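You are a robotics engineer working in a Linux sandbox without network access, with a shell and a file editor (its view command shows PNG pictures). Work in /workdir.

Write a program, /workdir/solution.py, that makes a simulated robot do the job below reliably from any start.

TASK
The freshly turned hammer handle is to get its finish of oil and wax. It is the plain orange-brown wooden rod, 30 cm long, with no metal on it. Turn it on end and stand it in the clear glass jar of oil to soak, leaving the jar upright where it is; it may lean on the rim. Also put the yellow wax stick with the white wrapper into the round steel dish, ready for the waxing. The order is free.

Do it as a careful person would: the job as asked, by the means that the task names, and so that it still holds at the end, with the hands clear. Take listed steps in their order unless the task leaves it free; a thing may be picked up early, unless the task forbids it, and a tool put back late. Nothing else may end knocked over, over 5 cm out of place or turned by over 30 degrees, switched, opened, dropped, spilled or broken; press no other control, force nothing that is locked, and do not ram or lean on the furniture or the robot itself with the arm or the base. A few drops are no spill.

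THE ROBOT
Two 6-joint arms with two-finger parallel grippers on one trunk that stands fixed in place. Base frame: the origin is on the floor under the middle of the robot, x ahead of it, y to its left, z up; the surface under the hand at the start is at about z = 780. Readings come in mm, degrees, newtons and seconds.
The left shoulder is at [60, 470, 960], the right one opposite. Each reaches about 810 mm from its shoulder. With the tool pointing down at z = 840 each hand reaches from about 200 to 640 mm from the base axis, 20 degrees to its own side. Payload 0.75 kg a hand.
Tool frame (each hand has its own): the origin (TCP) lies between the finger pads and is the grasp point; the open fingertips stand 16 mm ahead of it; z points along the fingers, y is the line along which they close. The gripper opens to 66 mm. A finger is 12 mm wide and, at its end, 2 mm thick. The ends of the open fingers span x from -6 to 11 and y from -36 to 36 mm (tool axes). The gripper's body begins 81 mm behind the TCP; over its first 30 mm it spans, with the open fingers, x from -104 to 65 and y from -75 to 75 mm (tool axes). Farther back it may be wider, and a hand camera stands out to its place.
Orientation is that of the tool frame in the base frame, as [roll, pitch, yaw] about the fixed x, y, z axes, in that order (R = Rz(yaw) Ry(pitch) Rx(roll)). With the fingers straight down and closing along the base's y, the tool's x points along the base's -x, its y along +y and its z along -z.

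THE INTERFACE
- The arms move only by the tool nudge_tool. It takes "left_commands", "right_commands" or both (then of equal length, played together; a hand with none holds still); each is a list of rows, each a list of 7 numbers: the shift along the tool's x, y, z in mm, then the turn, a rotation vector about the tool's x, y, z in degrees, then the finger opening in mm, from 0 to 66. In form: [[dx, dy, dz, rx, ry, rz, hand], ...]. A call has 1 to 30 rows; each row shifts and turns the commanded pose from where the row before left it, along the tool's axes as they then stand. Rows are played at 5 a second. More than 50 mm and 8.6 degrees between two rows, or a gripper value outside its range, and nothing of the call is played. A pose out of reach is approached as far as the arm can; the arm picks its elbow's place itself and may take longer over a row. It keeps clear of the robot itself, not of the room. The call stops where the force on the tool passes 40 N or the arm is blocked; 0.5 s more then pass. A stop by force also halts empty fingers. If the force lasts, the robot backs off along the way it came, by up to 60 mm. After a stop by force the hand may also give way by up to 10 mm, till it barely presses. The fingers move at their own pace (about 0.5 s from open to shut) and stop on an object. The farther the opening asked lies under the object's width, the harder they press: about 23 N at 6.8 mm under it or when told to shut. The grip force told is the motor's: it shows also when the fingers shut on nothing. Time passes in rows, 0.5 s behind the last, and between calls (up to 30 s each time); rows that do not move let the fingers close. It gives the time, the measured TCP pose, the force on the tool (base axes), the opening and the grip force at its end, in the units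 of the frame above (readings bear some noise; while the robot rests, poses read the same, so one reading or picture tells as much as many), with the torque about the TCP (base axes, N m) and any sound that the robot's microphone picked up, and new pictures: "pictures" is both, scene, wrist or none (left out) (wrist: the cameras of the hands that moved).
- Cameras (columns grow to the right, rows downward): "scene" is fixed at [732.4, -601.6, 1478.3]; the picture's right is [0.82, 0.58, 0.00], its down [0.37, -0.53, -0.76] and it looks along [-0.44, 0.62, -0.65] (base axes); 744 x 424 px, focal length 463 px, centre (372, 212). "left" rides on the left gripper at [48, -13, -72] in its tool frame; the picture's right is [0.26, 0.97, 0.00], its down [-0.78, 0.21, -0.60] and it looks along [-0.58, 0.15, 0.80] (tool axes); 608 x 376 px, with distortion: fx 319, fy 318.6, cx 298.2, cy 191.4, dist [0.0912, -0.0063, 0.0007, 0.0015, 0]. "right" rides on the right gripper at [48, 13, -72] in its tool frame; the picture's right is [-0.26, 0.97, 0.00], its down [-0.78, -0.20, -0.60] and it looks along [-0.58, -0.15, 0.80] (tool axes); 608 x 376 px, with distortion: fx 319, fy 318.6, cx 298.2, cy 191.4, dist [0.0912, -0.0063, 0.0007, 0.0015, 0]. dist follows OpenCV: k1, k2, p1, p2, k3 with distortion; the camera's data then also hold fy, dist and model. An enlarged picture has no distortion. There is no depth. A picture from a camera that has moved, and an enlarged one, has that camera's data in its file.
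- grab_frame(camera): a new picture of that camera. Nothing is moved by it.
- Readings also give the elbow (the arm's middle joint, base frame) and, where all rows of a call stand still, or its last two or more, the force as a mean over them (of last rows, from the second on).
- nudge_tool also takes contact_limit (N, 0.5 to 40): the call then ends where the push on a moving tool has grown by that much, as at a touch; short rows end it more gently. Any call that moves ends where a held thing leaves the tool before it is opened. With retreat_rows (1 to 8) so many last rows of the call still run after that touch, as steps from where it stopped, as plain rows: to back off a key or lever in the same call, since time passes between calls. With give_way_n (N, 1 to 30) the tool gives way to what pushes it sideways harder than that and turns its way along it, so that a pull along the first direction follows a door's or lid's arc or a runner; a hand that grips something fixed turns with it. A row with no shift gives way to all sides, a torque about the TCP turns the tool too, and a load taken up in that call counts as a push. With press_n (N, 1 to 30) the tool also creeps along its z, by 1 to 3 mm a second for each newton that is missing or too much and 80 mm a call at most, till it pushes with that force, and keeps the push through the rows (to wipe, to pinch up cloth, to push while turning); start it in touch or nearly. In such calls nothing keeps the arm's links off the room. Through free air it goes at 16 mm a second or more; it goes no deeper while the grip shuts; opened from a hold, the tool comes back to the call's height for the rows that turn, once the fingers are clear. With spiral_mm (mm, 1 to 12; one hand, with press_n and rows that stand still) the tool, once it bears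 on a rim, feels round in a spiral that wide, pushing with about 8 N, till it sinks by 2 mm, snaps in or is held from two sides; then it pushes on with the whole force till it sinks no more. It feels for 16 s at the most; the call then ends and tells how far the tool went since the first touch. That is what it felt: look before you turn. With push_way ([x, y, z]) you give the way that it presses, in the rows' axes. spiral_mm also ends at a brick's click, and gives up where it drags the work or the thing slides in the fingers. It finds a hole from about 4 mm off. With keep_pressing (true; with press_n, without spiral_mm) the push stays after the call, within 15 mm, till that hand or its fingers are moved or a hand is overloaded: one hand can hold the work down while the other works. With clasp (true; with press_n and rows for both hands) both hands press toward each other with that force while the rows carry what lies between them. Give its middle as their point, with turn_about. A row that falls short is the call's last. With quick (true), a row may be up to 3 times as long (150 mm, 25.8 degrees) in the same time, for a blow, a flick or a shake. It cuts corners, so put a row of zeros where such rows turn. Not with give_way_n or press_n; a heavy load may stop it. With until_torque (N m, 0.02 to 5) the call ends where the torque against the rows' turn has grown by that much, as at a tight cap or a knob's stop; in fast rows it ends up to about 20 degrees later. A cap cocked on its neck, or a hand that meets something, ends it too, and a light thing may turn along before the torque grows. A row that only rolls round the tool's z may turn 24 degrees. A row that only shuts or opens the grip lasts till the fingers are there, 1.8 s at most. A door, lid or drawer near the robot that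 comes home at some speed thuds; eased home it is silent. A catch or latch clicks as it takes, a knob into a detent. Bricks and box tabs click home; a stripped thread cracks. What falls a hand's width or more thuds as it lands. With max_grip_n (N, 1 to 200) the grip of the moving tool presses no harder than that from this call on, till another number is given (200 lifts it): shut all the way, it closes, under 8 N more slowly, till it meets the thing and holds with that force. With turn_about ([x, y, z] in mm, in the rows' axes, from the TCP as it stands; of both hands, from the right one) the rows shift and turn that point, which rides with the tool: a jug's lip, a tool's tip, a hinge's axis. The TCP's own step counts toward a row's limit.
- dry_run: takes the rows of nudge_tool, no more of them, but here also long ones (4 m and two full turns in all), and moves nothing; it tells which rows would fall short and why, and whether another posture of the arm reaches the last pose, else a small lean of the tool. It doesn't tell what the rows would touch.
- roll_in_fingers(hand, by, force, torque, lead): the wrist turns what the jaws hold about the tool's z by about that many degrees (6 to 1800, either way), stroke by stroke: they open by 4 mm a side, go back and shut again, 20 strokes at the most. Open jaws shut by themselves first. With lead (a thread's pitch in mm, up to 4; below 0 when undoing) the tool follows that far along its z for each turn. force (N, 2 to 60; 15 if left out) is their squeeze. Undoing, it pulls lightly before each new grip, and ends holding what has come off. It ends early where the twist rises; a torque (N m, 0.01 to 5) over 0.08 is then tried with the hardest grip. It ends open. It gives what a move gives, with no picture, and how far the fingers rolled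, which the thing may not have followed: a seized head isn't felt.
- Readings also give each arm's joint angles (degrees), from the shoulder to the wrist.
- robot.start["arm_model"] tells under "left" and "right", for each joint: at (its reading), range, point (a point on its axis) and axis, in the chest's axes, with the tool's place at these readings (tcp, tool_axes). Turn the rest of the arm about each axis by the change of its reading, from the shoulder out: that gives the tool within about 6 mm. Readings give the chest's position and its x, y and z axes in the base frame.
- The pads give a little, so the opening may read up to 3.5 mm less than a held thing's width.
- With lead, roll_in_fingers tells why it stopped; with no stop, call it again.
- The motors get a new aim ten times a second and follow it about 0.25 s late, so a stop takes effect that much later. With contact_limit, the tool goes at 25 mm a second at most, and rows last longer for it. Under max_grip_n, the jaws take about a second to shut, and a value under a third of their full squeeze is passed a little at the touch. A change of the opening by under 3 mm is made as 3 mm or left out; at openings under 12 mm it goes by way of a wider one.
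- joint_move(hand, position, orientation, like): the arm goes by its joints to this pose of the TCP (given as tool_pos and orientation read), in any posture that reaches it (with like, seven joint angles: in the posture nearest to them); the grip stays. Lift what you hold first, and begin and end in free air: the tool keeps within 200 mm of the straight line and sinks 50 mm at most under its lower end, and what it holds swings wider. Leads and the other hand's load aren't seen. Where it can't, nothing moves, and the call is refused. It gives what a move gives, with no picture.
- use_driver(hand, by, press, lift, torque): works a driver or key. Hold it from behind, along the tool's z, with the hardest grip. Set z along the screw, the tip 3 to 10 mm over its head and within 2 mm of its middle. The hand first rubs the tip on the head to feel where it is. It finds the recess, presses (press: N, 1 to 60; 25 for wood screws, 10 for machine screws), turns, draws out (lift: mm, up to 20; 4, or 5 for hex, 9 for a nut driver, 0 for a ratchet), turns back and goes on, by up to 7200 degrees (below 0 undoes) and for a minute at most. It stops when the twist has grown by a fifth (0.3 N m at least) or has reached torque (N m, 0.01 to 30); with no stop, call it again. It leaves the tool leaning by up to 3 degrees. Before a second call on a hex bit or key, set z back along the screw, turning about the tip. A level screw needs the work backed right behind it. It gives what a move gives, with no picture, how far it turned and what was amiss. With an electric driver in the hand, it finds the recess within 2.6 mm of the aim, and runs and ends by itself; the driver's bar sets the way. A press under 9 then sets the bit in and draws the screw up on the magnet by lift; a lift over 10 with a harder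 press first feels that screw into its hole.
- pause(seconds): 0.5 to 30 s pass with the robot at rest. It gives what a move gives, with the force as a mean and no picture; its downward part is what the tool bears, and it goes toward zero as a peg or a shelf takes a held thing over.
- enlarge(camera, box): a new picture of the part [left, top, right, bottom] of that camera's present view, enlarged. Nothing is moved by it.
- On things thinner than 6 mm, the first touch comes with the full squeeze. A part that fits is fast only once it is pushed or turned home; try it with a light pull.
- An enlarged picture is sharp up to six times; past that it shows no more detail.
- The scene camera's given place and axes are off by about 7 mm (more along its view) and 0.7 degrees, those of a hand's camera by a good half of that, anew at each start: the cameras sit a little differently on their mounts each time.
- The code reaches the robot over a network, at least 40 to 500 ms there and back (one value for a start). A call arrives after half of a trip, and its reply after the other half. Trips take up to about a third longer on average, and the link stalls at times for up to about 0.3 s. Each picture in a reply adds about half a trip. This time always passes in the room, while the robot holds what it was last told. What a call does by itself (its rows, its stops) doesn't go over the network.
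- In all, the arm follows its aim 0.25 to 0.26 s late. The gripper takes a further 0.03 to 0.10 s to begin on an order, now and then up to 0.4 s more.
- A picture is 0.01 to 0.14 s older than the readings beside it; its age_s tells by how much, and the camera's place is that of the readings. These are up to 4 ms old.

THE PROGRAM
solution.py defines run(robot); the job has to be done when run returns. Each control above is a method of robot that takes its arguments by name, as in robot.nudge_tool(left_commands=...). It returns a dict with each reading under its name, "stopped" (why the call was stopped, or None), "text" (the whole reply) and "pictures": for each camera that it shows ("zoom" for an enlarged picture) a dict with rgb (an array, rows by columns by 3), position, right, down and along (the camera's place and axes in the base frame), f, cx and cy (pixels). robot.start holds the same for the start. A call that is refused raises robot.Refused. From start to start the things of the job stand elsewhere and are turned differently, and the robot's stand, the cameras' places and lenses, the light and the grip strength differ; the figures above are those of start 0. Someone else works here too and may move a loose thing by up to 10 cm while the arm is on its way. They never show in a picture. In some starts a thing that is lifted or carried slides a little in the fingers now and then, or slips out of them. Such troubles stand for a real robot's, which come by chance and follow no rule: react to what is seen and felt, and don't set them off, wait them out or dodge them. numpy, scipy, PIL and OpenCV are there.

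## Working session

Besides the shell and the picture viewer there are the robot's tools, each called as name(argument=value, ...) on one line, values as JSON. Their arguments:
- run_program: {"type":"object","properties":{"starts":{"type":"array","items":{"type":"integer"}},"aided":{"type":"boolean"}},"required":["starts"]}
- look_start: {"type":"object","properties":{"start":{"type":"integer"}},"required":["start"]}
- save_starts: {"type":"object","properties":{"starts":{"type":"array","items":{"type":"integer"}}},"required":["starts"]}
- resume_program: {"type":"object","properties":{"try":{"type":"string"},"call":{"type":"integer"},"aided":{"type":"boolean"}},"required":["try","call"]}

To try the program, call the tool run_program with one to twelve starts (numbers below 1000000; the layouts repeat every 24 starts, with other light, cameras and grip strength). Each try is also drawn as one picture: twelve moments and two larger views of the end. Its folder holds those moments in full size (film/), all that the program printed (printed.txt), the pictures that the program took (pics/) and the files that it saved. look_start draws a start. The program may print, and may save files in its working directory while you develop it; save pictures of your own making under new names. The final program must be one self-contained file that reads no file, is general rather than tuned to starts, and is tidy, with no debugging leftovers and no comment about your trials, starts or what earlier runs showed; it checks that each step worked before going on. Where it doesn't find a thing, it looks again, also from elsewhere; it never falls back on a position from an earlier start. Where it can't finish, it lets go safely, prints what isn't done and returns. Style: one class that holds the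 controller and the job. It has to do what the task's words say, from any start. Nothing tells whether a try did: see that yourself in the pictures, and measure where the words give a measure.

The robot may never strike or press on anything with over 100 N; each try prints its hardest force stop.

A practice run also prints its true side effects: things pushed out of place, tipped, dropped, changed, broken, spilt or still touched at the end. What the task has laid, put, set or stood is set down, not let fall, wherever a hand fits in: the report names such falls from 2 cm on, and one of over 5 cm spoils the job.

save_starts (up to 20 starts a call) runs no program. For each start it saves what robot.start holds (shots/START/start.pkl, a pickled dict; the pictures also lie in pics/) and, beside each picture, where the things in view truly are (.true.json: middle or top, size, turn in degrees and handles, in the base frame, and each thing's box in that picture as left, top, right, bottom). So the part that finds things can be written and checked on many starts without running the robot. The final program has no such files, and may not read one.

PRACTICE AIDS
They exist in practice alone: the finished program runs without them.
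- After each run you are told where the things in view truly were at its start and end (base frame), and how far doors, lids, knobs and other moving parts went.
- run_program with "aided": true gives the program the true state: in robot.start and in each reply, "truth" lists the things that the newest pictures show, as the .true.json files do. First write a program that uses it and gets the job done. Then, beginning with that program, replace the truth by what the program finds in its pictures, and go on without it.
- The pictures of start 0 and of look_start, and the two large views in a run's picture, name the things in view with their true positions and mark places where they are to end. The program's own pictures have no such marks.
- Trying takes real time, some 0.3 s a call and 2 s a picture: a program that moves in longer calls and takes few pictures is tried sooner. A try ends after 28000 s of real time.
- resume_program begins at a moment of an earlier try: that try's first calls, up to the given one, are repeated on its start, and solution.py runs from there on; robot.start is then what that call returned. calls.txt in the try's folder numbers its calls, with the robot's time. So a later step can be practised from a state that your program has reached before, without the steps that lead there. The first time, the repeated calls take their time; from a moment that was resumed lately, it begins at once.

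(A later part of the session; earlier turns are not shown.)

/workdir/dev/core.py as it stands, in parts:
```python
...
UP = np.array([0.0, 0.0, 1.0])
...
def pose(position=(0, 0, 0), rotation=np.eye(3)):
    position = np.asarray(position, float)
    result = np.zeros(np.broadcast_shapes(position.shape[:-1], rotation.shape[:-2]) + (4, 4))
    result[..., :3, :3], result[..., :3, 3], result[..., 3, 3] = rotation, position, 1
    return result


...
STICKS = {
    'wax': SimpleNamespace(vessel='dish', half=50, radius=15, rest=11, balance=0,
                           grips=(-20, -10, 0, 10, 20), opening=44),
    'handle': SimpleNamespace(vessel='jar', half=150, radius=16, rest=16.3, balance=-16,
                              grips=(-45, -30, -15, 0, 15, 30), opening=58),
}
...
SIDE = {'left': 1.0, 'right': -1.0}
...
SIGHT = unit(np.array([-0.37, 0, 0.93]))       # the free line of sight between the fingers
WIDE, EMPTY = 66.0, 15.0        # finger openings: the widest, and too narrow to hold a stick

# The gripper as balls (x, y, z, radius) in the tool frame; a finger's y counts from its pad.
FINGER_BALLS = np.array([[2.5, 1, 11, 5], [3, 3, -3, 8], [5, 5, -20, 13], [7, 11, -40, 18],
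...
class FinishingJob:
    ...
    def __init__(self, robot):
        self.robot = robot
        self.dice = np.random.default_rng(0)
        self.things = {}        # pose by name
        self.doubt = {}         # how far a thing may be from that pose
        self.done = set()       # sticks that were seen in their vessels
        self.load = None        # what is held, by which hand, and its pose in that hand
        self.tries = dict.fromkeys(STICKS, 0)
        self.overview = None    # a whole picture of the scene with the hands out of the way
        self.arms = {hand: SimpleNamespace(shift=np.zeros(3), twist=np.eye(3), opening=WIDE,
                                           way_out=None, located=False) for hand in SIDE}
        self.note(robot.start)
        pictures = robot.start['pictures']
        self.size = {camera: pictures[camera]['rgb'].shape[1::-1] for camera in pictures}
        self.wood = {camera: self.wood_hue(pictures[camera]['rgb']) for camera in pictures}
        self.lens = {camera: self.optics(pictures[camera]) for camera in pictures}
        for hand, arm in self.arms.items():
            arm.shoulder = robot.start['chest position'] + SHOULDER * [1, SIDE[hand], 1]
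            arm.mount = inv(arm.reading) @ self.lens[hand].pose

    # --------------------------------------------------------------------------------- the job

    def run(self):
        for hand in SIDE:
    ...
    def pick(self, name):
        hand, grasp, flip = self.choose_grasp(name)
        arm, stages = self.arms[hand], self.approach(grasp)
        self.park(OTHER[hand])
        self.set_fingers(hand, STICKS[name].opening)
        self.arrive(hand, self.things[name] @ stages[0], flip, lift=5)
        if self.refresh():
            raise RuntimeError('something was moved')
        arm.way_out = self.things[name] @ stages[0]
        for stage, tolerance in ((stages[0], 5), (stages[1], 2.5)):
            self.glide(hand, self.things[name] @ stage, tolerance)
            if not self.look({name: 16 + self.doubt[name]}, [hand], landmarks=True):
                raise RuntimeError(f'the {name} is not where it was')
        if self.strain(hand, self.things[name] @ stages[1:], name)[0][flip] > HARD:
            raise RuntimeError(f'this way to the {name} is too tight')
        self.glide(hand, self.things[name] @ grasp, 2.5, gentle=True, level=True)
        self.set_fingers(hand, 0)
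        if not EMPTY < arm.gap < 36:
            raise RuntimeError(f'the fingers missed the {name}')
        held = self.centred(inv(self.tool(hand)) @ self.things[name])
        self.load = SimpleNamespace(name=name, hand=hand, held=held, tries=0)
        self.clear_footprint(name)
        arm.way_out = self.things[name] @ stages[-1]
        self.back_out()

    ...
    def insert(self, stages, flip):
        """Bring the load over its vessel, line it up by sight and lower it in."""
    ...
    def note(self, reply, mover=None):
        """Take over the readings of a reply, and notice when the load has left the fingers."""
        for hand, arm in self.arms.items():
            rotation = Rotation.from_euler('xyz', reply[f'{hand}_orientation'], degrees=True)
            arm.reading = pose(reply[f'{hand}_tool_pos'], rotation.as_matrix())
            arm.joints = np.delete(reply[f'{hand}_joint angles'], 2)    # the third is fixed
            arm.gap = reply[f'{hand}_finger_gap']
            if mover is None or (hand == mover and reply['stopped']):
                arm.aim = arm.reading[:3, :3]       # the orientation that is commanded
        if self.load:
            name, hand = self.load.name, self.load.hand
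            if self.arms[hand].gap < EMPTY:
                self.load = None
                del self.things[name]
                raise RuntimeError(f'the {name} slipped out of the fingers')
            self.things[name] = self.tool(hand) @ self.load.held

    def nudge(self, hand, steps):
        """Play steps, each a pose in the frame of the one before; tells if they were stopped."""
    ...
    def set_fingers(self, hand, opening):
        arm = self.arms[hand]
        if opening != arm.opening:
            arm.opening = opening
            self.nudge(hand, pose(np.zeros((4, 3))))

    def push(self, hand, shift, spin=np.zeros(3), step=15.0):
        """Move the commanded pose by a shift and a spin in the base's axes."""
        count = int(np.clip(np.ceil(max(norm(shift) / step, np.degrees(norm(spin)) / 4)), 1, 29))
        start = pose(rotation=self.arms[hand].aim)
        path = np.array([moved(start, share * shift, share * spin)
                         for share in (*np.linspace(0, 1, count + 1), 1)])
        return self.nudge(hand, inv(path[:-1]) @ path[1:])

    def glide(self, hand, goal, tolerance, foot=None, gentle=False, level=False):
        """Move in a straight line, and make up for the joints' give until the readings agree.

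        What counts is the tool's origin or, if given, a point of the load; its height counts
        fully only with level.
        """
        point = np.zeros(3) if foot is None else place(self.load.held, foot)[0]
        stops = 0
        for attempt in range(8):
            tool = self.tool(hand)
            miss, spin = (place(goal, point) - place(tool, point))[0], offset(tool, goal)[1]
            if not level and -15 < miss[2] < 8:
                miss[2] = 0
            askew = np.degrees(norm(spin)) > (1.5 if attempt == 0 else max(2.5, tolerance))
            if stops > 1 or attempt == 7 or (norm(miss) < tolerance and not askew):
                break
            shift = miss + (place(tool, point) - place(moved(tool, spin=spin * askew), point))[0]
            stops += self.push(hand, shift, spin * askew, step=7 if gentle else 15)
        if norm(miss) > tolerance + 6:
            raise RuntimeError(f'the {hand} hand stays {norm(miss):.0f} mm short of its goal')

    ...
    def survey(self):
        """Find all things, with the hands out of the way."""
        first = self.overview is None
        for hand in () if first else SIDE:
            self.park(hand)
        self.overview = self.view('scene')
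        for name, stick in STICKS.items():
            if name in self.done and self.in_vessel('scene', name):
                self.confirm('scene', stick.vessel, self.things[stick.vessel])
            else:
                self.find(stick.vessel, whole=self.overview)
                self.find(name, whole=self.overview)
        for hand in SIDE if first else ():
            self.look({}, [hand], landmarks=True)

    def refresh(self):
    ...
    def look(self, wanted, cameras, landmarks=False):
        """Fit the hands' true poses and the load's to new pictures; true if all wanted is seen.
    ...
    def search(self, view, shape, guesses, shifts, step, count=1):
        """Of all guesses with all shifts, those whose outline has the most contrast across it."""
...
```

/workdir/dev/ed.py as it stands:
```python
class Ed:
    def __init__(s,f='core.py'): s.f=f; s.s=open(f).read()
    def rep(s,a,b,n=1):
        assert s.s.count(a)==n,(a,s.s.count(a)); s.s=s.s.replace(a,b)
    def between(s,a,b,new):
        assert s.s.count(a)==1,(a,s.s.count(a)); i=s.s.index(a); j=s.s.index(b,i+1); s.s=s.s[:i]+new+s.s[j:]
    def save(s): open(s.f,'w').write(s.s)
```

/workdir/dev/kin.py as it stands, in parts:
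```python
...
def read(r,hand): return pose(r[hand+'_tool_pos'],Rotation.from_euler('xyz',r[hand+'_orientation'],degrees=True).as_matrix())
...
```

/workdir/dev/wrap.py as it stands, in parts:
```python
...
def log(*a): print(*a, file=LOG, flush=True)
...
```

View /workdir/runs/024_start120/film.png

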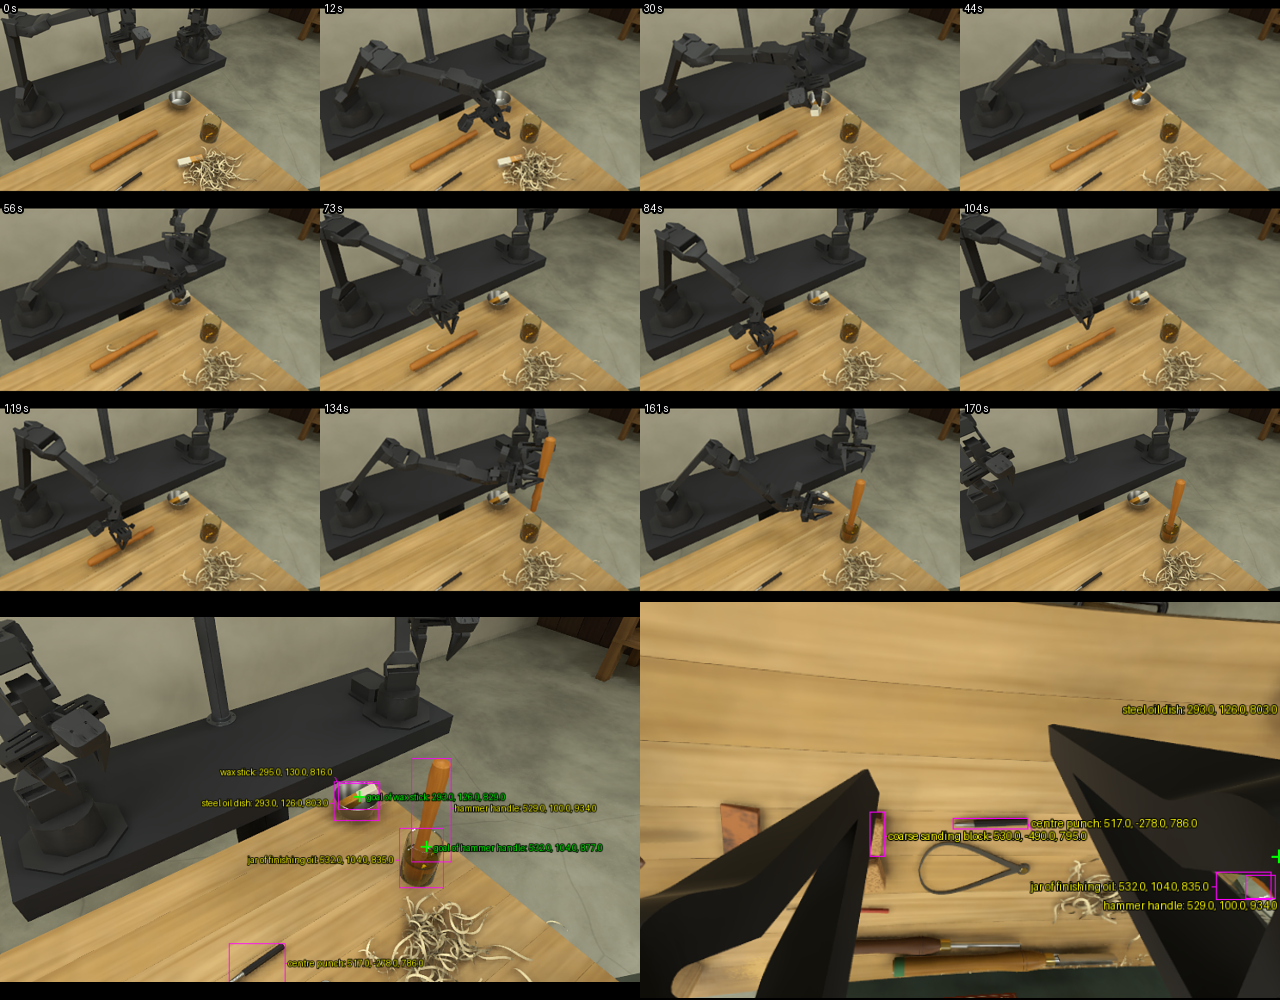

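```bash
cd /workdir; sed -n 72,150p runs/024_start120/log.txt | cut -c1-230; sed -n 34,38p runs/024_start120/calls.txt | cut -c1-400
```

```text
   #62 push r [-0. -0. -7.] [0. 0. 0.] got [ 0.8  1.3 -3. ] [ 0.4 -0.1  0. ] F [ 2.8  5.6 10.9] gap 24.2 z 847.0
   #63 push r [ 0.  0. 16.] [0. 0. 0.] got [-2.3 -4.  -2.3] [-1.3  0.7 -0.1] F [-2.4 -5.6  1.4] gap 24.1 z 844.7
   #64 fingers r 44 -> 44.2 0.1
   #65 push r [ 0.  0. 70.] [0. 0. 0.] got [-2.6 -4.3 40.7] [-2.2  1.   0.1] F [-1.9 -2.6 -9.8] gap 44.2 z 884.2
   #66 push r [ 2.6  4.3 29.3] [ 2.2 -1.  -0.1] got [ 4.1  6.2 30.4] [ 2.  -1.1 -0.4] F [-1.2 -2.8 -9.4] gap 44.2 z 914.6
   #67 swing l [ 29.6 -25.  107.1  -3.3  98.    5.4] -> [ 0.4 -2.2  0.8 -0.3 -0.3  0.4] at [ 243.9  382.8 1104.2] gap 66.0 t 63.2
   #68 swing r [ 11.7 -24.7 107.5  12.6  99.9 -12.8] -> [ 0.3 -0.9 -0.3 -0.5 -0.4  0.2] at [ 249.5 -380.4 1104. ] gap 44.2 t 65.4
[18] #70 in_vessel('scene', 'wax', 0) -> True: s:w 0.48/1.00 s:w 0.63/1.00 s:w 0.67/1.00
[19] #72 find('jar', None) -> None: s:j 0.81/1.00
      at [523.5 106.7 780. ] [100.   0.   0.] False
[20] #74 find('handle', None) -> None: s:h 0.98/1.00 s:h 0.60/1.00 s:h 0.08/1.00 s:h 0.06/1.00
      at [ 385.2 -221.7  796.3] [ -1.6 100.    0. ] False
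GRASP handle right at -15 tilt -10 lean 0 x1.0 flip 1 0.2s
   #75 fingers r 58 -> 58.1 0.0
   #76 swing r [ 44.4  14.2 102.  161.  -57.9 -38.9] -> [-0.1 -2.   0.8 -0.1  0.5 -0.1] at [ 388.2 -209.3  924. ] gap 58.1 t 73.4
[21] #79 refresh() -> False: s:d 0.61/1.00 s:j 0.80/1.00 s:h 0.98/1.00 s:h 0.59/1.00
   #80 push r [ -3.2  -1.7 -47.9] [-4.6  4.7 -0.1] got [ -4.5  -0.8 -46.7] [-4.5  4.9 -0.3] F [ -9.7 -10.    0.3] gap 58.1 z 877.3
[22] #81 look({'handle': 17.5}, ['right'], True) -> True: r:h 0.97/0.62 r:d 0.00/0.00 r:j 0.00/0.00
      bias l [-10.8  10.7   1.1] [3.3 0.1 1.3] r [ 6.3  4.4 -3.5] [ 9.2 -1.  -6.3]
   #82 push r [-18.9 -25.9 -38.4] [ 2.   2.  -8.2] got [-16.6 -23.  -35.9] [ 2.2  1.6 -7.8] F [2.2 3.7 4.1] gap 58.1 z 838.6
   #83 push r [-2.3 -2.9  0. ] [-0.  0. -0.] got [-2.7 -3.1 -3.2] [-0.3  0.4 -0.2] F [4.9 6.3 2.6] gap 58.1 z 835.4
[23] #84 look({'handle': 17.5}, ['right'], True) -> True: r:h 0.98/0.65 r:d 0.00/0.00 r:j 0.00/0.00
      bias l [-10.8  10.7   1.1] [3.3 0.1 1.3] r [0.6 1.2 3.2] [ 9.5 -0.7 -6.1]
   #85 push r [  6.2   2.5 -41.1] [-0. -0. -0.] got [  5.8   1.7 -36.4] [ 0.3 -0.3 -0.1] F [-3.9 -1.5 10.3] gap 58.3 z 805.7
   #86 push r [ 0.4  0.8 -4.7] [-0.  0.  0.] got [0.3 0.1 0. ] [-0.  -0.1  0.1] F [-9.  -7.3 18.2] gap 58.8 z 805.7
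   #87 push r [ 0.1  0.7 -4.7] [-0.  0. -0.] got [0.4 0.3 0.1] [-0.  -0.1  0.2] F [-8.4 -5.1 28.8] gap 59.5 z 805.8
   #88 stopped: stopped in row 2 (right hand): the force on the tool passed its limit at 40 N (the reading
   #88 push r [-0.3  0.4 -4.8] [-0.  0. -0.] got [-0.5  0.2 -0.1] [-0.2  0.   0.6] F [-0.9  0.8  4.4] gap 58.6 z 805.7
   #89 push r [ 0.2  0.2 -4.7] [-0.  0. -0.] got [0.2 0.  0.1] [-0.1 -0.1  0. ] F [-4.3 -1.6 12. ] gap 59.0 z 805.8
   #90 push r [ 0.   0.2 -4.8] [-0.  0. -0.] got [0.4 0.  0.3] [-0.  -0.2  0.2] F [-5.8 -1.2 22.5] gap 59.8 z 806.1
   #91 push r [-0.4  0.2 -5.1] [-0.  0. -0.] got [0.3 0.2 0. ] [-0.  -0.2  0.3] F [-8.2 -3.3 32.7] gap 60.2 z 806.1
   #92 stopped: stopped in row 1 (right hand): the force on the tool passed its limit at 44 N (the reading
   #92 fingers r 0 -> 57.0 0.0
SETBACK RuntimeError('the fingers missed the handle')
   #93 fingers r 44 -> 44.0 0.2
   #94 push r [-1.  23.3 70.5] [-0.6  0.8 -1.4] got [-4.9 18.1 56. ] [-2.4  2.5 -1.2] F [-1.4 -1.3 -9.8] gap 44.0 z 861.6
   #95 push r [ 3.9  5.2 14.5] [ 1.8 -1.6 -0.2] got [ 3.   5.4 15.1] [ 1.7 -1.5 -0.3] F [ 1.5  0.4 -7.7] gap 44.0 z 876.7
   #96 swing r [ 16.2 -27.4 109.8   9.5  99.2  -1.3] -> [-0.1 -1.   0.7  0.4 -0.3 -0.2] at [ 246.4 -380.  1099.9] gap 44.0 t 95.9
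[24] #98 in_vessel('scene', 'wax', 0) -> True: s:w 0.48/1.00 s:w 0.65/1.00 s:w 0.67/1.00
[25] #100 find('jar', None) -> None: s:j 0.78/1.00
      at [523.5 106.7 780. ] [100.   0.   0.] False
[26] #102 find('handle', None) -> None: s:h 0.99/1.00 s:h 0.60/1.00 s:h 0.09/1.00 s:h 0.08/1.00
      at [ 365.9 -221.6  796.3] [  0.2 100.    0. ] False
GRASP handle right at -15 tilt -10 lean 0 x1.0 flip 1 0.5s
   #103 fingers r 58 -> 58.0 0.0
   #104 swing r [ 47.   12.2 105.4 164.1 -59.  -29.2] -> [-0.2 -2.   0.6 -0.2  0.6  0.3] at [ 370.3 -208.1  922.2] gap 58.0 t 104.2
[27] #107 refresh() -> False: s:d 0.60/1.00 s:j 0.79/1.00 s:h 0.99/1.00 s:h 0.59/1.00
   #108 push r [ -4.5  -2.9 -46.1] [-5.   4.8  0.4] got [ -7.2  -3.1 -46.2] [-5.1  5.   0.4] F [-8.2 -9.9  0.2] gap 58.0 z 876.0
[28] #109 look({'handle': 17.5}, ['right'], True) -> True: r:h 0.96/0.62 r:d 0.00/0.00 r:j 0.00/0.00
      bias l [-10.8  10.7   1.1] [3.3 0.1 1.3] r [6.2 2.6 0.1] [ 8.7 -1.6 -6.4]
   #110 push r [ -3.  -26.  -36.9] [ 0.  0. -0.] got [ -0.2 -21.4 -33.7] [ 0.3 -0.1  0.3] F [2.  2.7 6.9] gap 58.0 z 839.2
   #111 push r [-2.8 -4.6  0. ] [ 0.  0. -0.] got [-3.8 -5.7 -4.5] [-0.5  0.6 -0.1] F [4.6 6.4 2.2] gap 58.0 z 834.7
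[29] #112 look({'handle': 17.5}, ['right'], True) -> True: r:h 0.96/0.66 r:d 0.00/0.00 r:j 0.00/0.00
      bias l [-10.8  10.7   1.1] [3.3 0.1 1.3] r [0.2 1.3 2.9] [ 9.1 -0.7 -6.4]
   #113 push r [  7.1   1.5 -36.5] [ 0. -0. -0.] got [  6.9   1.7 -32.1] [ 0.4 -0.4 -0. ] F [-0.1 -0.4  8.1] gap 58.0 z 805.4
   #114 push r [ 0.2 -0.2 -4.4] [-0.  0. -0.] got [0.4 0.1 0. ] [ 0.1 -0.1  0.2] F [-4.3 -0.4 19.2] gap 58.6 z 805.4
   #115 push r [-0.2 -0.3 -4.4] [-0.  0. -0.] got [ 0.6  0.2 -0.2] [-0.  -0.1  0.3] F [-3.9  1.1 28.3] gap 59.2 z 805.2
   #116 push r [-0.8 -0.5 -4.2] [-0.  0. -0.] got [ 0.3  0.1 -0.1] [-0.  -0.2  0.3] F [-5.   1.3 37.2] gap 59.4 z 805.1
   #117 stopped: stopped in row 2 (right hand): the force on the tool passed its limit at 51 N (the reading
   #117 push r [-1.1 -0.6 -4.1] [-0.  0. -0.] got [-1.2  0.1  0.4] [0.1 0.1 0.5] F [-4.1 -3.4  1.7] gap 57.8 z 805.5
   #118 push r [ 0.1 -0.7 -4.5] [-0.  0. -0.] got [0.2 0.1 0.1] [ 0.1 -0.1  0. ] F [-3.8 -1.7 10.1] gap 58.3 z 805.6
   #119 push r [-0.1 -0.8 -4.6] [-0.  0. -0.] got [ 0.8  0.1 -0.1] [-0.  -0.1  0.3] F [-3.8  0.7 21.3] gap 59.3 z 805.5
   #120 fingers r 0 -> 23.8 22.5
   #121 push r [-2.7 -1.7 53.4] [-0.7  1.3 -1.8] got [-9.1 -8.9 35. ] [-2.5  3.1 -1.7] F [ -1.4  -1.3 -12.5] gap 23.8 z 837.6
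   #122 push r [ 6.4  7.2 18.4] [ 1.8 -1.9 -0.2] got [ 7.2  6.6 17.4] [ 1.6 -1.7 -0.4] F [  0.   -1.1 -11.2] gap 23.8 z 855.0
PUT
[30] #124 refresh() -> False: s:d 0.60/1.00 s:j 0.80/1.00
   #124 fingers l 66.0 -> 66.0 0.0
   #125 swing l [ 34.   -8.2 119.    9.6  32.6 -18. ] -> [-0.2 -1.9 -0.4 -0.1  0.8 -0.1] at [ 383.5  235.  1016.2] gap 66.0 t 124.4
[31] #127 look({'jar': 18}, ['scene', 'left'], False) -> True: s:j 0.77/1.00 l:j 0.89/0.67
      bias l [-4.3 13.5  3.2] [ 2.6 -1.9 -1.3] r [0.2 1.3 2.9] [ 9.1 -0.7 -6.4]
      held [14.2 -0.   4. ] axis [ 98.7   0.  -16.1] rel [-156.2 -330.1   69.9] dir [  0.7 100.   -1.4]
   #128 swing r [ 52.9  18.6  85.3 114.8 -46.  -20.1] -> [-0.3 -1.7  0.7  1.5 -0.3 -0.6] at [ 501.2 -104.7 1073.1] gap 23.5 t 127.1
   #129 swing r [ 51.4  22.4  81.4 103.5 -42.  -21.9] -> [ 0.1 -1.9  1.2  0.5 -0.   0.5] at [ 529.1  -87.7 1090. ] gap 23.5 t 128.1
   refused joint_move it found no way there; nothing moved
   #129 swing r [ 55.7  44.1  61.9  33.5 -30.4 -27.4] -> [ -4.2 -23.6  20.7  70.5 -11.6   6. ] at [ 529.1  -87.7 1090. ] gap 23.5 t 128.1
   refused joint_move it found no way there; nothing moved
   #129 swing r [ 55.7  44.1  61.9  33.5 -30.4 -27.4] -> [ -4.2 -23.6  20.7  70.5 -11.6   6. ] at [ 529.1  -87.7 1090. ] gap 23.5 t 128.1
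   #130 follow r [ 55.7  44.1  61.9  33.5 -30.4 -27.4] -> [-0.2  0.8 -0.9  0.2  0.5 -1.1] at [ 519.6  103.1 1084.4] gap 23.2 True
34 29.9 s joint_move
35 33.0 s joint_move
36 33.1 s enlarge
37 33.2 s enlarge
38 33.4 s enlarge
```

```bash
cd /workdir; cat > dev/desc.py <<'EOF'
import re,sys,glob
for d in sys.argv[1:]:
  for f in sorted(glob.glob(f'runs/{d}_*/log.txt')):
    L=open(f).read().split('\n')
    for i,l in enumerate(L):
        if re.search(r'fingers [lr] 0 ->',l):
            j=i-1; P=[]
            while 'push' in L[j] or 'stopped' in L[j]:
                if 'push' in L[j]:
                    v=[[float(x) for x in g.split()] for g in re.findall(r'\[([^\]]*)\]',L[j])]
                    P.insert(0,f'{v[0][2]:.0f}/{v[2][2]:.0f}(F{v[4][2]:.0f})')
                j-=1
            g=[x for x in L[:i] if x.startswith('GRASP')][-1].split()
            b=L[j].split(' r ' if ' r ' in l else 'bias l')
            tw=re.findall(r'\[([^\]]*)\]',L[j]); tw=tw[3] if 'fingers r' in l else tw[1]
            print(f.split('/')[1][4:],g[1][0],g[2][0],'t',g[6],'l',g[8],'f',g[11],'tw',tw,'|',' '.join(P),'| gap',l.split()[-2])
EOF
python3 dev/desc.py 019 024
```

```text
start100 w r t 10 l 0 f 0 tw  3.8 -1.2  1.9 | -35/-29(F5) -6/-7(F6) | gap 24.1
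start100 h r t -10 l 0 f 0 tw  1.3 -2.9  1.5 | -35/-29(F5) -6/-6(F6) | gap 24.1
start101 w r t -20 l 12 f 0 tw  0.1 -3.   2.  | -35/-36(F6) | gap 25.6
start101 w l t 0 l 0 f 0 tw -2.7 -3.2  1.8 | -35/-33(F5) -3/-4(F4) | gap 24.1
start101 h r t -10 l 0 f 0 tw -2.3  1.6  2.6 | -32/-26(F5) -6/-6(F6) | gap 24.1
start102 w l t 40 l 12 f 0 tw  2.1 -4.2  4.9 | -36/-38(F6) 2/3(F6) | gap 24.2
start102 h l t -30 l -12 f 0 tw -0.7 -1.9  4.  | -33/-32(F2) -0/-3(F2) 2/-1(F2) 4/0(F-1) 4/-0(F-2) 4/4(F-3) | gap 23.3
start103 w r t -10 l 0 f 0 tw  1.8 -3.4 -2.1 | -41/-46(F5) 5/5(F3) | gap 24.1
start103 h r t 0 l 0 f 0 tw -2.1 -0.1 -2.6 | -36/-33(F6) -3/-3(F6) | gap 24.1
start104 w r t 20 l 12 f 0 tw  1.6  3.9 -0.5 | -32/-33(F2) | gap 24.7
start104 h r t -10 l 0 f 0 tw  1.7 -2.9 -2.2 | -26/-15(F6) -12/-11(F6) | gap 23.5
start105 w r t -30 l -12 f 0 tw  3.5 -0.2 -3.2 | -32/-32(F4) | gap 24.7
start105 h r t 0 l 0 f 0 tw -3.4 -1.5 -3.8 | -34/-28(F6) -6/-6(F10) | gap 22.1
start105 h l t -20 l -12 f 0 tw -0.3 -3.8 -3.8 | -30/-31(F3) | gap 23.4
start106 w r t 30 l 0 f 0 tw  1.3  0.1 -0.8 | -39/-46(F4) 6/6(F2) | gap 24.3
start106 w l t -20 l 0 f 0 tw  0.2  0.2 -1.6 | -36/-32(F6) -4/-8(F4) 3/-0(F2) 4/-0(F-1) 4/4(F-1) | gap 24.3
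start106 h r t 0 l 0 f 0 tw  3.5  0.9 -1.  | -35/-31(F4) -4/-5(F6) | gap 24.3
start106 h l t 10 l 0 f 0 tw -0.2  1.  -2.3 | -34/-29(F6) -4/-8(F6) 4/0(F3) 4/0(F-2) 4/0(F-3) 4/0(F-4) 3/9(F-2) | gap 24.3
start107 w r t 10 l 0 f 0 tw  0.5 -0.3  0.6 | -36/-35(F4) -0/-0(F2) | gap 24.0
start107 h r t -10 l 0 f 0 tw 1.  0.8 0.8 | -31/-25(F5) -6/-6(F5) | gap 24.0
start108 w r t 30 l 12 f 0 tw  1.5 -0.9  6.7 | -33/-33(F3) -0/-0(F2) | gap 25.6
start108 w l t 0 l 0 f 0 tw -1.4 -0.7 -5.1 | -36/-30(F6) -6/-6(F6) | gap 24.1
start108 h r t 0 l 0 f 0 tw 0.9 0.1 7.5 | -38/-38(F6) | gap 23.7
start109 w r t 20 l 0 f 0 tw  7.6 -1.9 -3.4 | -38/-41(F6) 3/0(F2) 3/-0(F3) 3/0(F1) 3/0(F-0) 3/-0(F-1) 3/2(F-2) | gap 20.9
start109 h r t 0 l 0 f 0 tw -3.7  0.7 -7.5 | -39/-38(F6) | gap 24.1
start98 w r t 20 l 0 f 0 tw  4.1 -4.  -5.6 | -31/-30(F4) | gap 24.0
start98 h r t 0 l 0 f 0 tw  1.4  3.3 -6.5 | -34/-28(F6) -6/-6(F6) | gap 23.8
start99 w r t 20 l -12 f 1 tw -0.5 -1.5 -3.3 | -41/-47(F4) 6/6(F2) | gap 25.6
start99 h r t -10 l 0 f 0 tw  1.3 -0.5 -2.7 | -27/-19(F5) -8/-9(F6) | gap 23.9
start110 w l t 30 l 0 f 0 tw -0.7 -1.2 -0.2 | -37/-40(F4) 3/4(F3) | gap 23.9
start110 h r t -10 l 0 f 0 tw  0.6 -1.6  3.7 | -24/-13(F4) -11/-11(F6) | gap 23.9
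start111 w l t 20 l 0 f 0 tw  1.5 -4.  -1.2 | -30/-31(F3) | gap 24.2
start111 h l t -30 l -12 f 0 tw 4.9 1.  0.6 | -37/-37(F3) | gap 23.0
start112 w r t 10 l 0 f 0 tw  1.8 -1.4 -1.  | -40/-21(F3) -19/-14(F6) -4/-9(F4) 5/-0(F-0) 5/2(F-1) 3/7(F0) -4/-0(F5) | gap 23.8
start112 h r t -10 l 0 f 0 tw -0.3 -0.7 -1.2 | -32/-28(F7) -5/-5(F7) | gap 24.1
start113 w r t -20 l 0 f 0 tw -0.4  0.6 -1.  | -32/-27(F6) -6/-13(F2) 7/3(F-1) 4/7(F-0) -3/0(F2) -3/-1(F4) -2/-4(F4) | gap 24.0
start113 h r t -10 l 0 f 0 tw  6.4  0.3 -0.7 | -33/-29(F5) -4/-5(F6) | gap 23.2
start114 w r t 20 l 0 f 0 tw -2.  -2.5  5.5 | -33/-29(F5) -4/-11(F5) 7/1(F-1) 6/8(F-1) | gap 23.9
start114 w l t 0 l 0 f 0 tw -3.1  0.4  2.9 | -31/-23(F5) -8/-8(F6) | gap 23.9
start114 h r t -10 l 0 f 0 tw 4.  1.5 5.  | -33/-25(F6) -8/-8(F7) | gap 24.1
start115 w l t 40 l 12 f 0 tw -1.7  1.9  4.1 | -35/-40(F1) 5/0(F-1) 5/2(F-2) 2/2(F-2) | gap 24.6
start115 h r t -10 l 0 f 0 tw 1.  1.8 3.7 | -34/-16(F5) -19/-18(F5) | gap 24.0
start116 w r t 30 l -12 f 0 tw  1.5 -2.3  0.4 | -38/-43(F4) 4/6(F3) | gap 25.1
start116 w l t -20 l 0 f 0 tw -3.2 -3.5  2.1 | -36/-34(F6) -2/-5(F4) 4/4(F2) | gap 23.9
start116 h l t -30 l 0 f 0 tw -4.3 -2.1  1.4 | -33/-34(F3) 1/-0(F3) | gap 22.6
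start117 w r t -20 l 12 f 0 tw -2.  -0.7  3.1 | -35/-34(F4) | gap 25.2
start117 h r t -10 l 0 f 0 tw -3.5  2.5  4.1 | -36/-31(F5) -5/-3(F8) | gap 24.1
start118 w r t -10 l 0 f 0 tw -1.3 -1.9  0.6 | -38/-35(F5) -3/-8(F5) 6/0(F-2) 6/4(F-3) 2/6(F-2) -5/-1(F3) -3/-4(F2) | gap 23.8
start118 h r t 0 l 0 f 0 tw 0.6 3.1 1.5 | -32/-26(F4) -6/-7(F5) | gap 23.8
start119 w r t 20 l 0 f 0 tw  1.1 -5.9 -4.5 | -36/-38(F4) 2/2(F3) | gap 24.3
start119 h r t -10 l 0 f 0 tw  1.8 -0.1 -4.  | -36/-32(F6) -4/-3(F6) | gap 25.4
start120 w r t 20 l -12 f 0 tw -1.  -2.7 -5.6 | -38/-44(F5) 6/6(F2) | gap 25.9
start120 h r t -10 l 0 f 1 tw  9.5 -0.7 -6.1 | -41/-36(F10) -5/0(F18) -5/0(F29) -5/-0(F4) -5/0(F12) -5/0(F22) -5/0(F33) | gap 57.0
start120 h r t -10 l 0 f 1 tw  9.1 -0.7 -6.4 | -36/-32(F8) -4/0(F19) -4/-0(F28) -4/-0(F37) -4/0(F2) -4/0(F10) -5/-0(F21) | gap 23.8
start121 w r t 10 l 0 f 0 tw -1.2 -0.5  1.8 | -30/-14(F3) -16/-11(F6) -5/-7(F4) 2/-0(F2) 2/2(F1) | gap 24.2
start121 h r t 0 l 0 f 0 tw  5.7 -2.1  1.3 | -38/-39(F6) | gap 22.9
```

```bash
cd /workdir; cat > dev/fz.py <<'EOF'
import re,sys,glob
import numpy as np
A=[]
for d in sys.argv[1:]:
  for f in sorted(glob.glob(f'runs/{d}_*/log.txt')):
    sd=False
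    for l in open(f):
        if l.startswith('SET DOWN'): sd=True
        if 'fingers' in l: sd=False
        if 'push' in l and not sd:
            v=[[float(x) for x in g.split()] for g in re.findall(r'\[([^\]]*)\]',l)]
            A.append(v[4][2])
            if v[4][2]>10: print(f.split('/')[1],l.strip()[:170])
print(len(A),np.percentile(A,[1,50,90,99]))
EOF
python3 dev/fz.py 018 019 022 023 024
```

```text
022_start218 #81 push r [  7.    3.  -42.8] [-0. -0.  0.] got [  5.9   1.6 -42.2] [0.2 0.2 0.1] F [-6.8 -3.9 14. ] gap 57.8 z 800.4
023_start229 #28 push r [-2.3 -1.3 -3.9] [-0.  0.  0.] got [ 0.4  0.1 -0.6] [ 0.4 -0.6  0.2] F [19.2 13.2 10.8] gap 44.5 z 807.7
024_start120 #85 push r [  6.2   2.5 -41.1] [-0. -0. -0.] got [  5.8   1.7 -36.4] [ 0.3 -0.3 -0.1] F [-3.9 -1.5 10.3] gap 58.3 z 805.7
024_start120 #86 push r [ 0.4  0.8 -4.7] [-0.  0.  0.] got [0.3 0.1 0. ] [-0.  -0.1  0.1] F [-9.  -7.3 18.2] gap 58.8 z 805.7
024_start120 #87 push r [ 0.1  0.7 -4.7] [-0.  0. -0.] got [0.4 0.3 0.1] [-0.  -0.1  0.2] F [-8.4 -5.1 28.8] gap 59.5 z 805.8
024_start120 #89 push r [ 0.2  0.2 -4.7] [-0.  0. -0.] got [0.2 0.  0.1] [-0.1 -0.1  0. ] F [-4.3 -1.6 12. ] gap 59.0 z 805.8
024_start120 #90 push r [ 0.   0.2 -4.8] [-0.  0. -0.] got [0.4 0.  0.3] [-0.  -0.2  0.2] F [-5.8 -1.2 22.5] gap 59.8 z 806.1
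024_start120 #91 push r [-0.4  0.2 -5.1] [-0.  0. -0.] got [0.3 0.2 0. ] [-0.  -0.2  0.3] F [-8.2 -3.3 32.7] gap 60.2 z 806.1
024_start120 #114 push r [ 0.2 -0.2 -4.4] [-0.  0. -0.] got [0.4 0.1 0. ] [ 0.1 -0.1  0.2] F [-4.3 -0.4 19.2] gap 58.6 z 805.4
024_start120 #115 push r [-0.2 -0.3 -4.4] [-0.  0. -0.] got [ 0.6  0.2 -0.2] [-0.  -0.1  0.3] F [-3.9  1.1 28.3] gap 59.2 z 805.2
024_start120 #116 push r [-0.8 -0.5 -4.2] [-0.  0. -0.] got [ 0.3  0.1 -0.1] [-0.  -0.2  0.3] F [-5.   1.3 37.2] gap 59.4 z 805.1
024_start120 #118 push r [ 0.1 -0.7 -4.5] [-0.  0. -0.] got [0.2 0.1 0.1] [ 0.1 -0.1  0. ] F [-3.8 -1.7 10.1] gap 58.3 z 805.6
024_start120 #119 push r [-0.1 -0.8 -4.6] [-0.  0. -0.] got [ 0.8  0.1 -0.1] [-0.  -0.1  0.3] F [-3.8  0.7 21.3] gap 59.3 z 805.5
1731 [-11.67   0.5    5.5    8.1 ]
```

```bash
cd /workdir/dev && python3 - <<'EOF'
from ed import Ed
e=Ed()
e.rep("""WIDE, EMPTY = 66.0, 15.0        # finger openings: the widest, and too narrow to hold a stick
""","""WIDE, EMPTY = 66.0, 15.0        # finger openings: the widest, and too narrow to hold a stick
PRESSING = 12.0     # an upward force, in N, that is more than the joints' friction
""")
e.rep("""            arm.gap = reply[f'{hand}_finger_gap']
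""","""            arm.gap = reply[f'{hand}_finger_gap']
            arm.pressing = reply[f'{hand}_ft_force'][2] > PRESSING
""")
e.rep("""            if stops > 1 or attempt == 7 or (norm(miss) < tolerance and not askew):
                break
""","""            if attempt > 0 and self.arms[hand].pressing:
                self.push(hand, UP * 7)
                break
            if stops > 1 or attempt == 7 or (norm(miss) < tolerance and not askew):
                break
""")
e.rep("""        What counts is the tool's origin or, if given, a point of the load; its height counts
        fully only with level.
""","""        What counts is the tool's origin or, if given, a point of the load; its height counts
        fully only with level. A hand that comes down on something eases off and stays there.
""")
e.rep("""            arm.opening = opening
            self.nudge(hand, pose(np.zeros((4, 3))))
""","""            arm.opening = opening
            for _ in range(3):      # a stop by force halts the fingers too
                if not self.nudge(hand, pose(np.zeros((4, 3)))):
                    break
""")
e.rep("""        if not EMPTY < arm.gap < 36:
            raise""","""        if not EMPTY < arm.gap < 36:
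            self.set_fingers(hand, STICKS[name].opening)
            raise""")
e.rep("""        for hand in SIDE if first else ():
            self.look({}, [hand], landmarks=True)
""","""        for hand, arm in self.arms.items():
            if first:
                self.look({}, [hand], landmarks=True)
                arm.usual = arm.shift, arm.twist
            # What was learnt from a load, which may have sat askew, holds no longer.
            arm.shift, arm.twist = arm.usual
""")
e.rep("""            self.arms = {""" if False else """        self.arms = {hand: SimpleNamespace(shift=np.zeros(3), twist=np.eye(3), opening=WIDE,
                                           way_out=None, located=False) for hand in SIDE}""",
"""        self.arms = {hand: SimpleNamespace(shift=np.zeros(3), twist=np.eye(3), located=False,
                                           usual=(np.zeros(3), np.eye(3)), opening=WIDE,
                                           way_out=None) for hand in SIDE}""")
e.save()
EOF
awk 'length>100{print NR": "length}' core.py | wc -l; awk 'length>100{print NR": "$0}' core.py; python3 -m pyflakes core.py 2>&1 | head
```

```text
46
193:         """Take the job one move further, from whatever state it is in; true when nothing is left."""
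310:         stages = self.descent(self.load.held, SimpleNamespace(poses=spot, heights=(55, 25), retreat=0))
353:         """Get rid of the load safely: on a bare spot if there is a way to one, else straight down."""
406:         """Cost, hand, grasp and wrist posture of the best way to take a stick to one of the goals."""
411:         cost = cost + liking + self.dice.random(cost.shape) * min(3 * max(self.tries[name] - 2, 0), 9)
446:             stages.append(pose(height * up + np.clip(back, -90, 90)[..., None] * [1, 0, 0]) @ looking)
473:         turning = Rotation.from_matrix(berths.poses[:, :3, :3] @ self.things[name][:3, :3].T).magnitude()
493:         bare = self.sample(self.overview.bare[..., None], self.project(self.overview, area)[0], 0, 0)
529:         room[..., fingers:] = np.minimum(room[..., fingers:], self.over_table(*balls)[..., fingers:] - 10)
535:         for value, free, limit in ((reach, 540, 588), (margin, 13, 3), (abs(joints[..., 4]), 35, 13),
588:             detour = self.dice.normal([0, -20, 0, 0, 0, 0], [15, 12, 18, 20, 20, 25], (count, stops, 6))
589:             vias = arm.joints + share * (goal - arm.joints) + detour * self.dice.uniform(0, daring, (count, 1, 1))
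599:             way = np.cumsum(norm(np.diff(tools[..., :3, 3], axis=1, prepend=tools[:, :1, :3, 3]), axis=-1), 1)
600:             wanted = np.minimum(room[:, :1] + way / 5, room[:, -1:].clip(15) + (way[:, -1:] - way) / 5)
617:         room = np.minimum(self.room(balls, radii, name, OTHER[hand]), self.over_table(balls, radii) - 10).min(-1)
622:             near = [self.room(load, radius, name, OTHER[hand]), self.over_table(load, radius), own.min(-1) + 15 - radius]
639:                 wall = vessel.base + (vessel.rim - vessel.base) * ramp(away[..., 2], 0, vessel.height)
735:             postures.append(np.stack([mirror * swing, lean - inner - ELBOW_BEND, inner + outer + ELBOW_BEND,
937:             if self.match(view, SHAPES[name], before, 2).seen > 0.6 and not self.confirm('scene', name, before, view):
957:         """Look for a thing where it was, on the table and in its vessel, from more and more places."""
973:         """The scene camera; then again with the hands aside; then the hands, moved over the table."""
1014:         """Fit a thing on the table near a guess; if it is there, keep its pose and give its score."""
1048:             slope, heading = grid([90 * end + lean for end in (1, -1) for lean in (0, 5, 10, 15, 20)], range(0, 360, 20))
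1059:         fits = [self.refine(view, SHAPES[name], self.search(view, SHAPES[name], some, shifts, 3.0)[0],
1079:         for view in [self.view(camera, framed if camera == 'scene' else None) for camera in cameras]:
1087:                 elif view.camera == 'scene' and name in VESSELS and fit.seen > 0.6 and fit.score < 0.35:
1096:                 placed = any(fit.view.camera == 'scene' for other, fit in sightings if other == name)
1100:                     play = IN_HAND[name] * np.repeat([0.4 if self.arms[self.load.hand].located else 1, 1], 3)
1106:                 checked = [(name, self.match(fit.view, SHAPES[name], poses[name], reach)) for name, fit in sightings]
1108:             kept = [after.score / before.score for (_, before), (_, after) in zip(sightings, checked)]
1145:         return SimpleNamespace(pose=pose(picture['position'], axes.as_matrix()), f=float(picture['f']),
1203:                                grey, -4 * light, black, np.maximum(amber, sheen)]).astype(np.float32)
1217:                     cv2.circle(view.clear, np.int32(pixel), int((radius + 3) * view.f / distance), 0, -1)
1243:         local = (points - view.pose[:3, 3].astype(points.dtype)) @ view.pose[:3, :3].astype(points.dtype)
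1273:             line = part.ring[side] + sides[side] * (1 - (ends[side] - stations) / lengths[side])[:, None]
1278:                 if opaque and other is not part and (other.feature == part.feature or other.distance < part.distance):
1294:                 pixels, depth = self.project(view, np.float32(place(guess, points)) + np.float32(shifts)[:, None])
1295:                 across = np.float32(normals) * (0.9 * step * view.f / np.maximum(depth, 30))[..., None]
1298:                 score[:] = np.nansum(contrast, 1) / np.maximum(np.isfinite(contrast).sum(1), 0.6 * len(points))
1307:         """Pair outline points with the edges within reach, and tell what share has one right there."""
1325:             contrast = sum(across(image, -k * width) - across(image, k * width) for k in (0.5, 1, 1.5)) / 3
1328:         peaks[:, 1:-1] = steps[:, 1:-1] * ((steps[:, 1:-1] >= steps[:, :-2]) & (steps[:, 1:-1] > steps[:, 2:]))
1352:         firmness = block_diag(*[guess[:3, :3] / spread ** 2 @ guess[:3, :3].T for guess, play in priors.values()
1362:             normal, pull = firmness.copy(), firmness @ np.ravel([offset(poses[key], priors[key][0]) for key in priors])
1369:                 ways = np.c_[fit.normals, ((view.centre - pixels) * fit.normals).sum(1) / view.f] @ view.pose[:3, :3].T
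1375:                         slopes[:, slots[key]] = sign * np.c_[ways, np.cross(points - poses[key][:3, 3], ways)]
python3.13: No module named pyflakes
```

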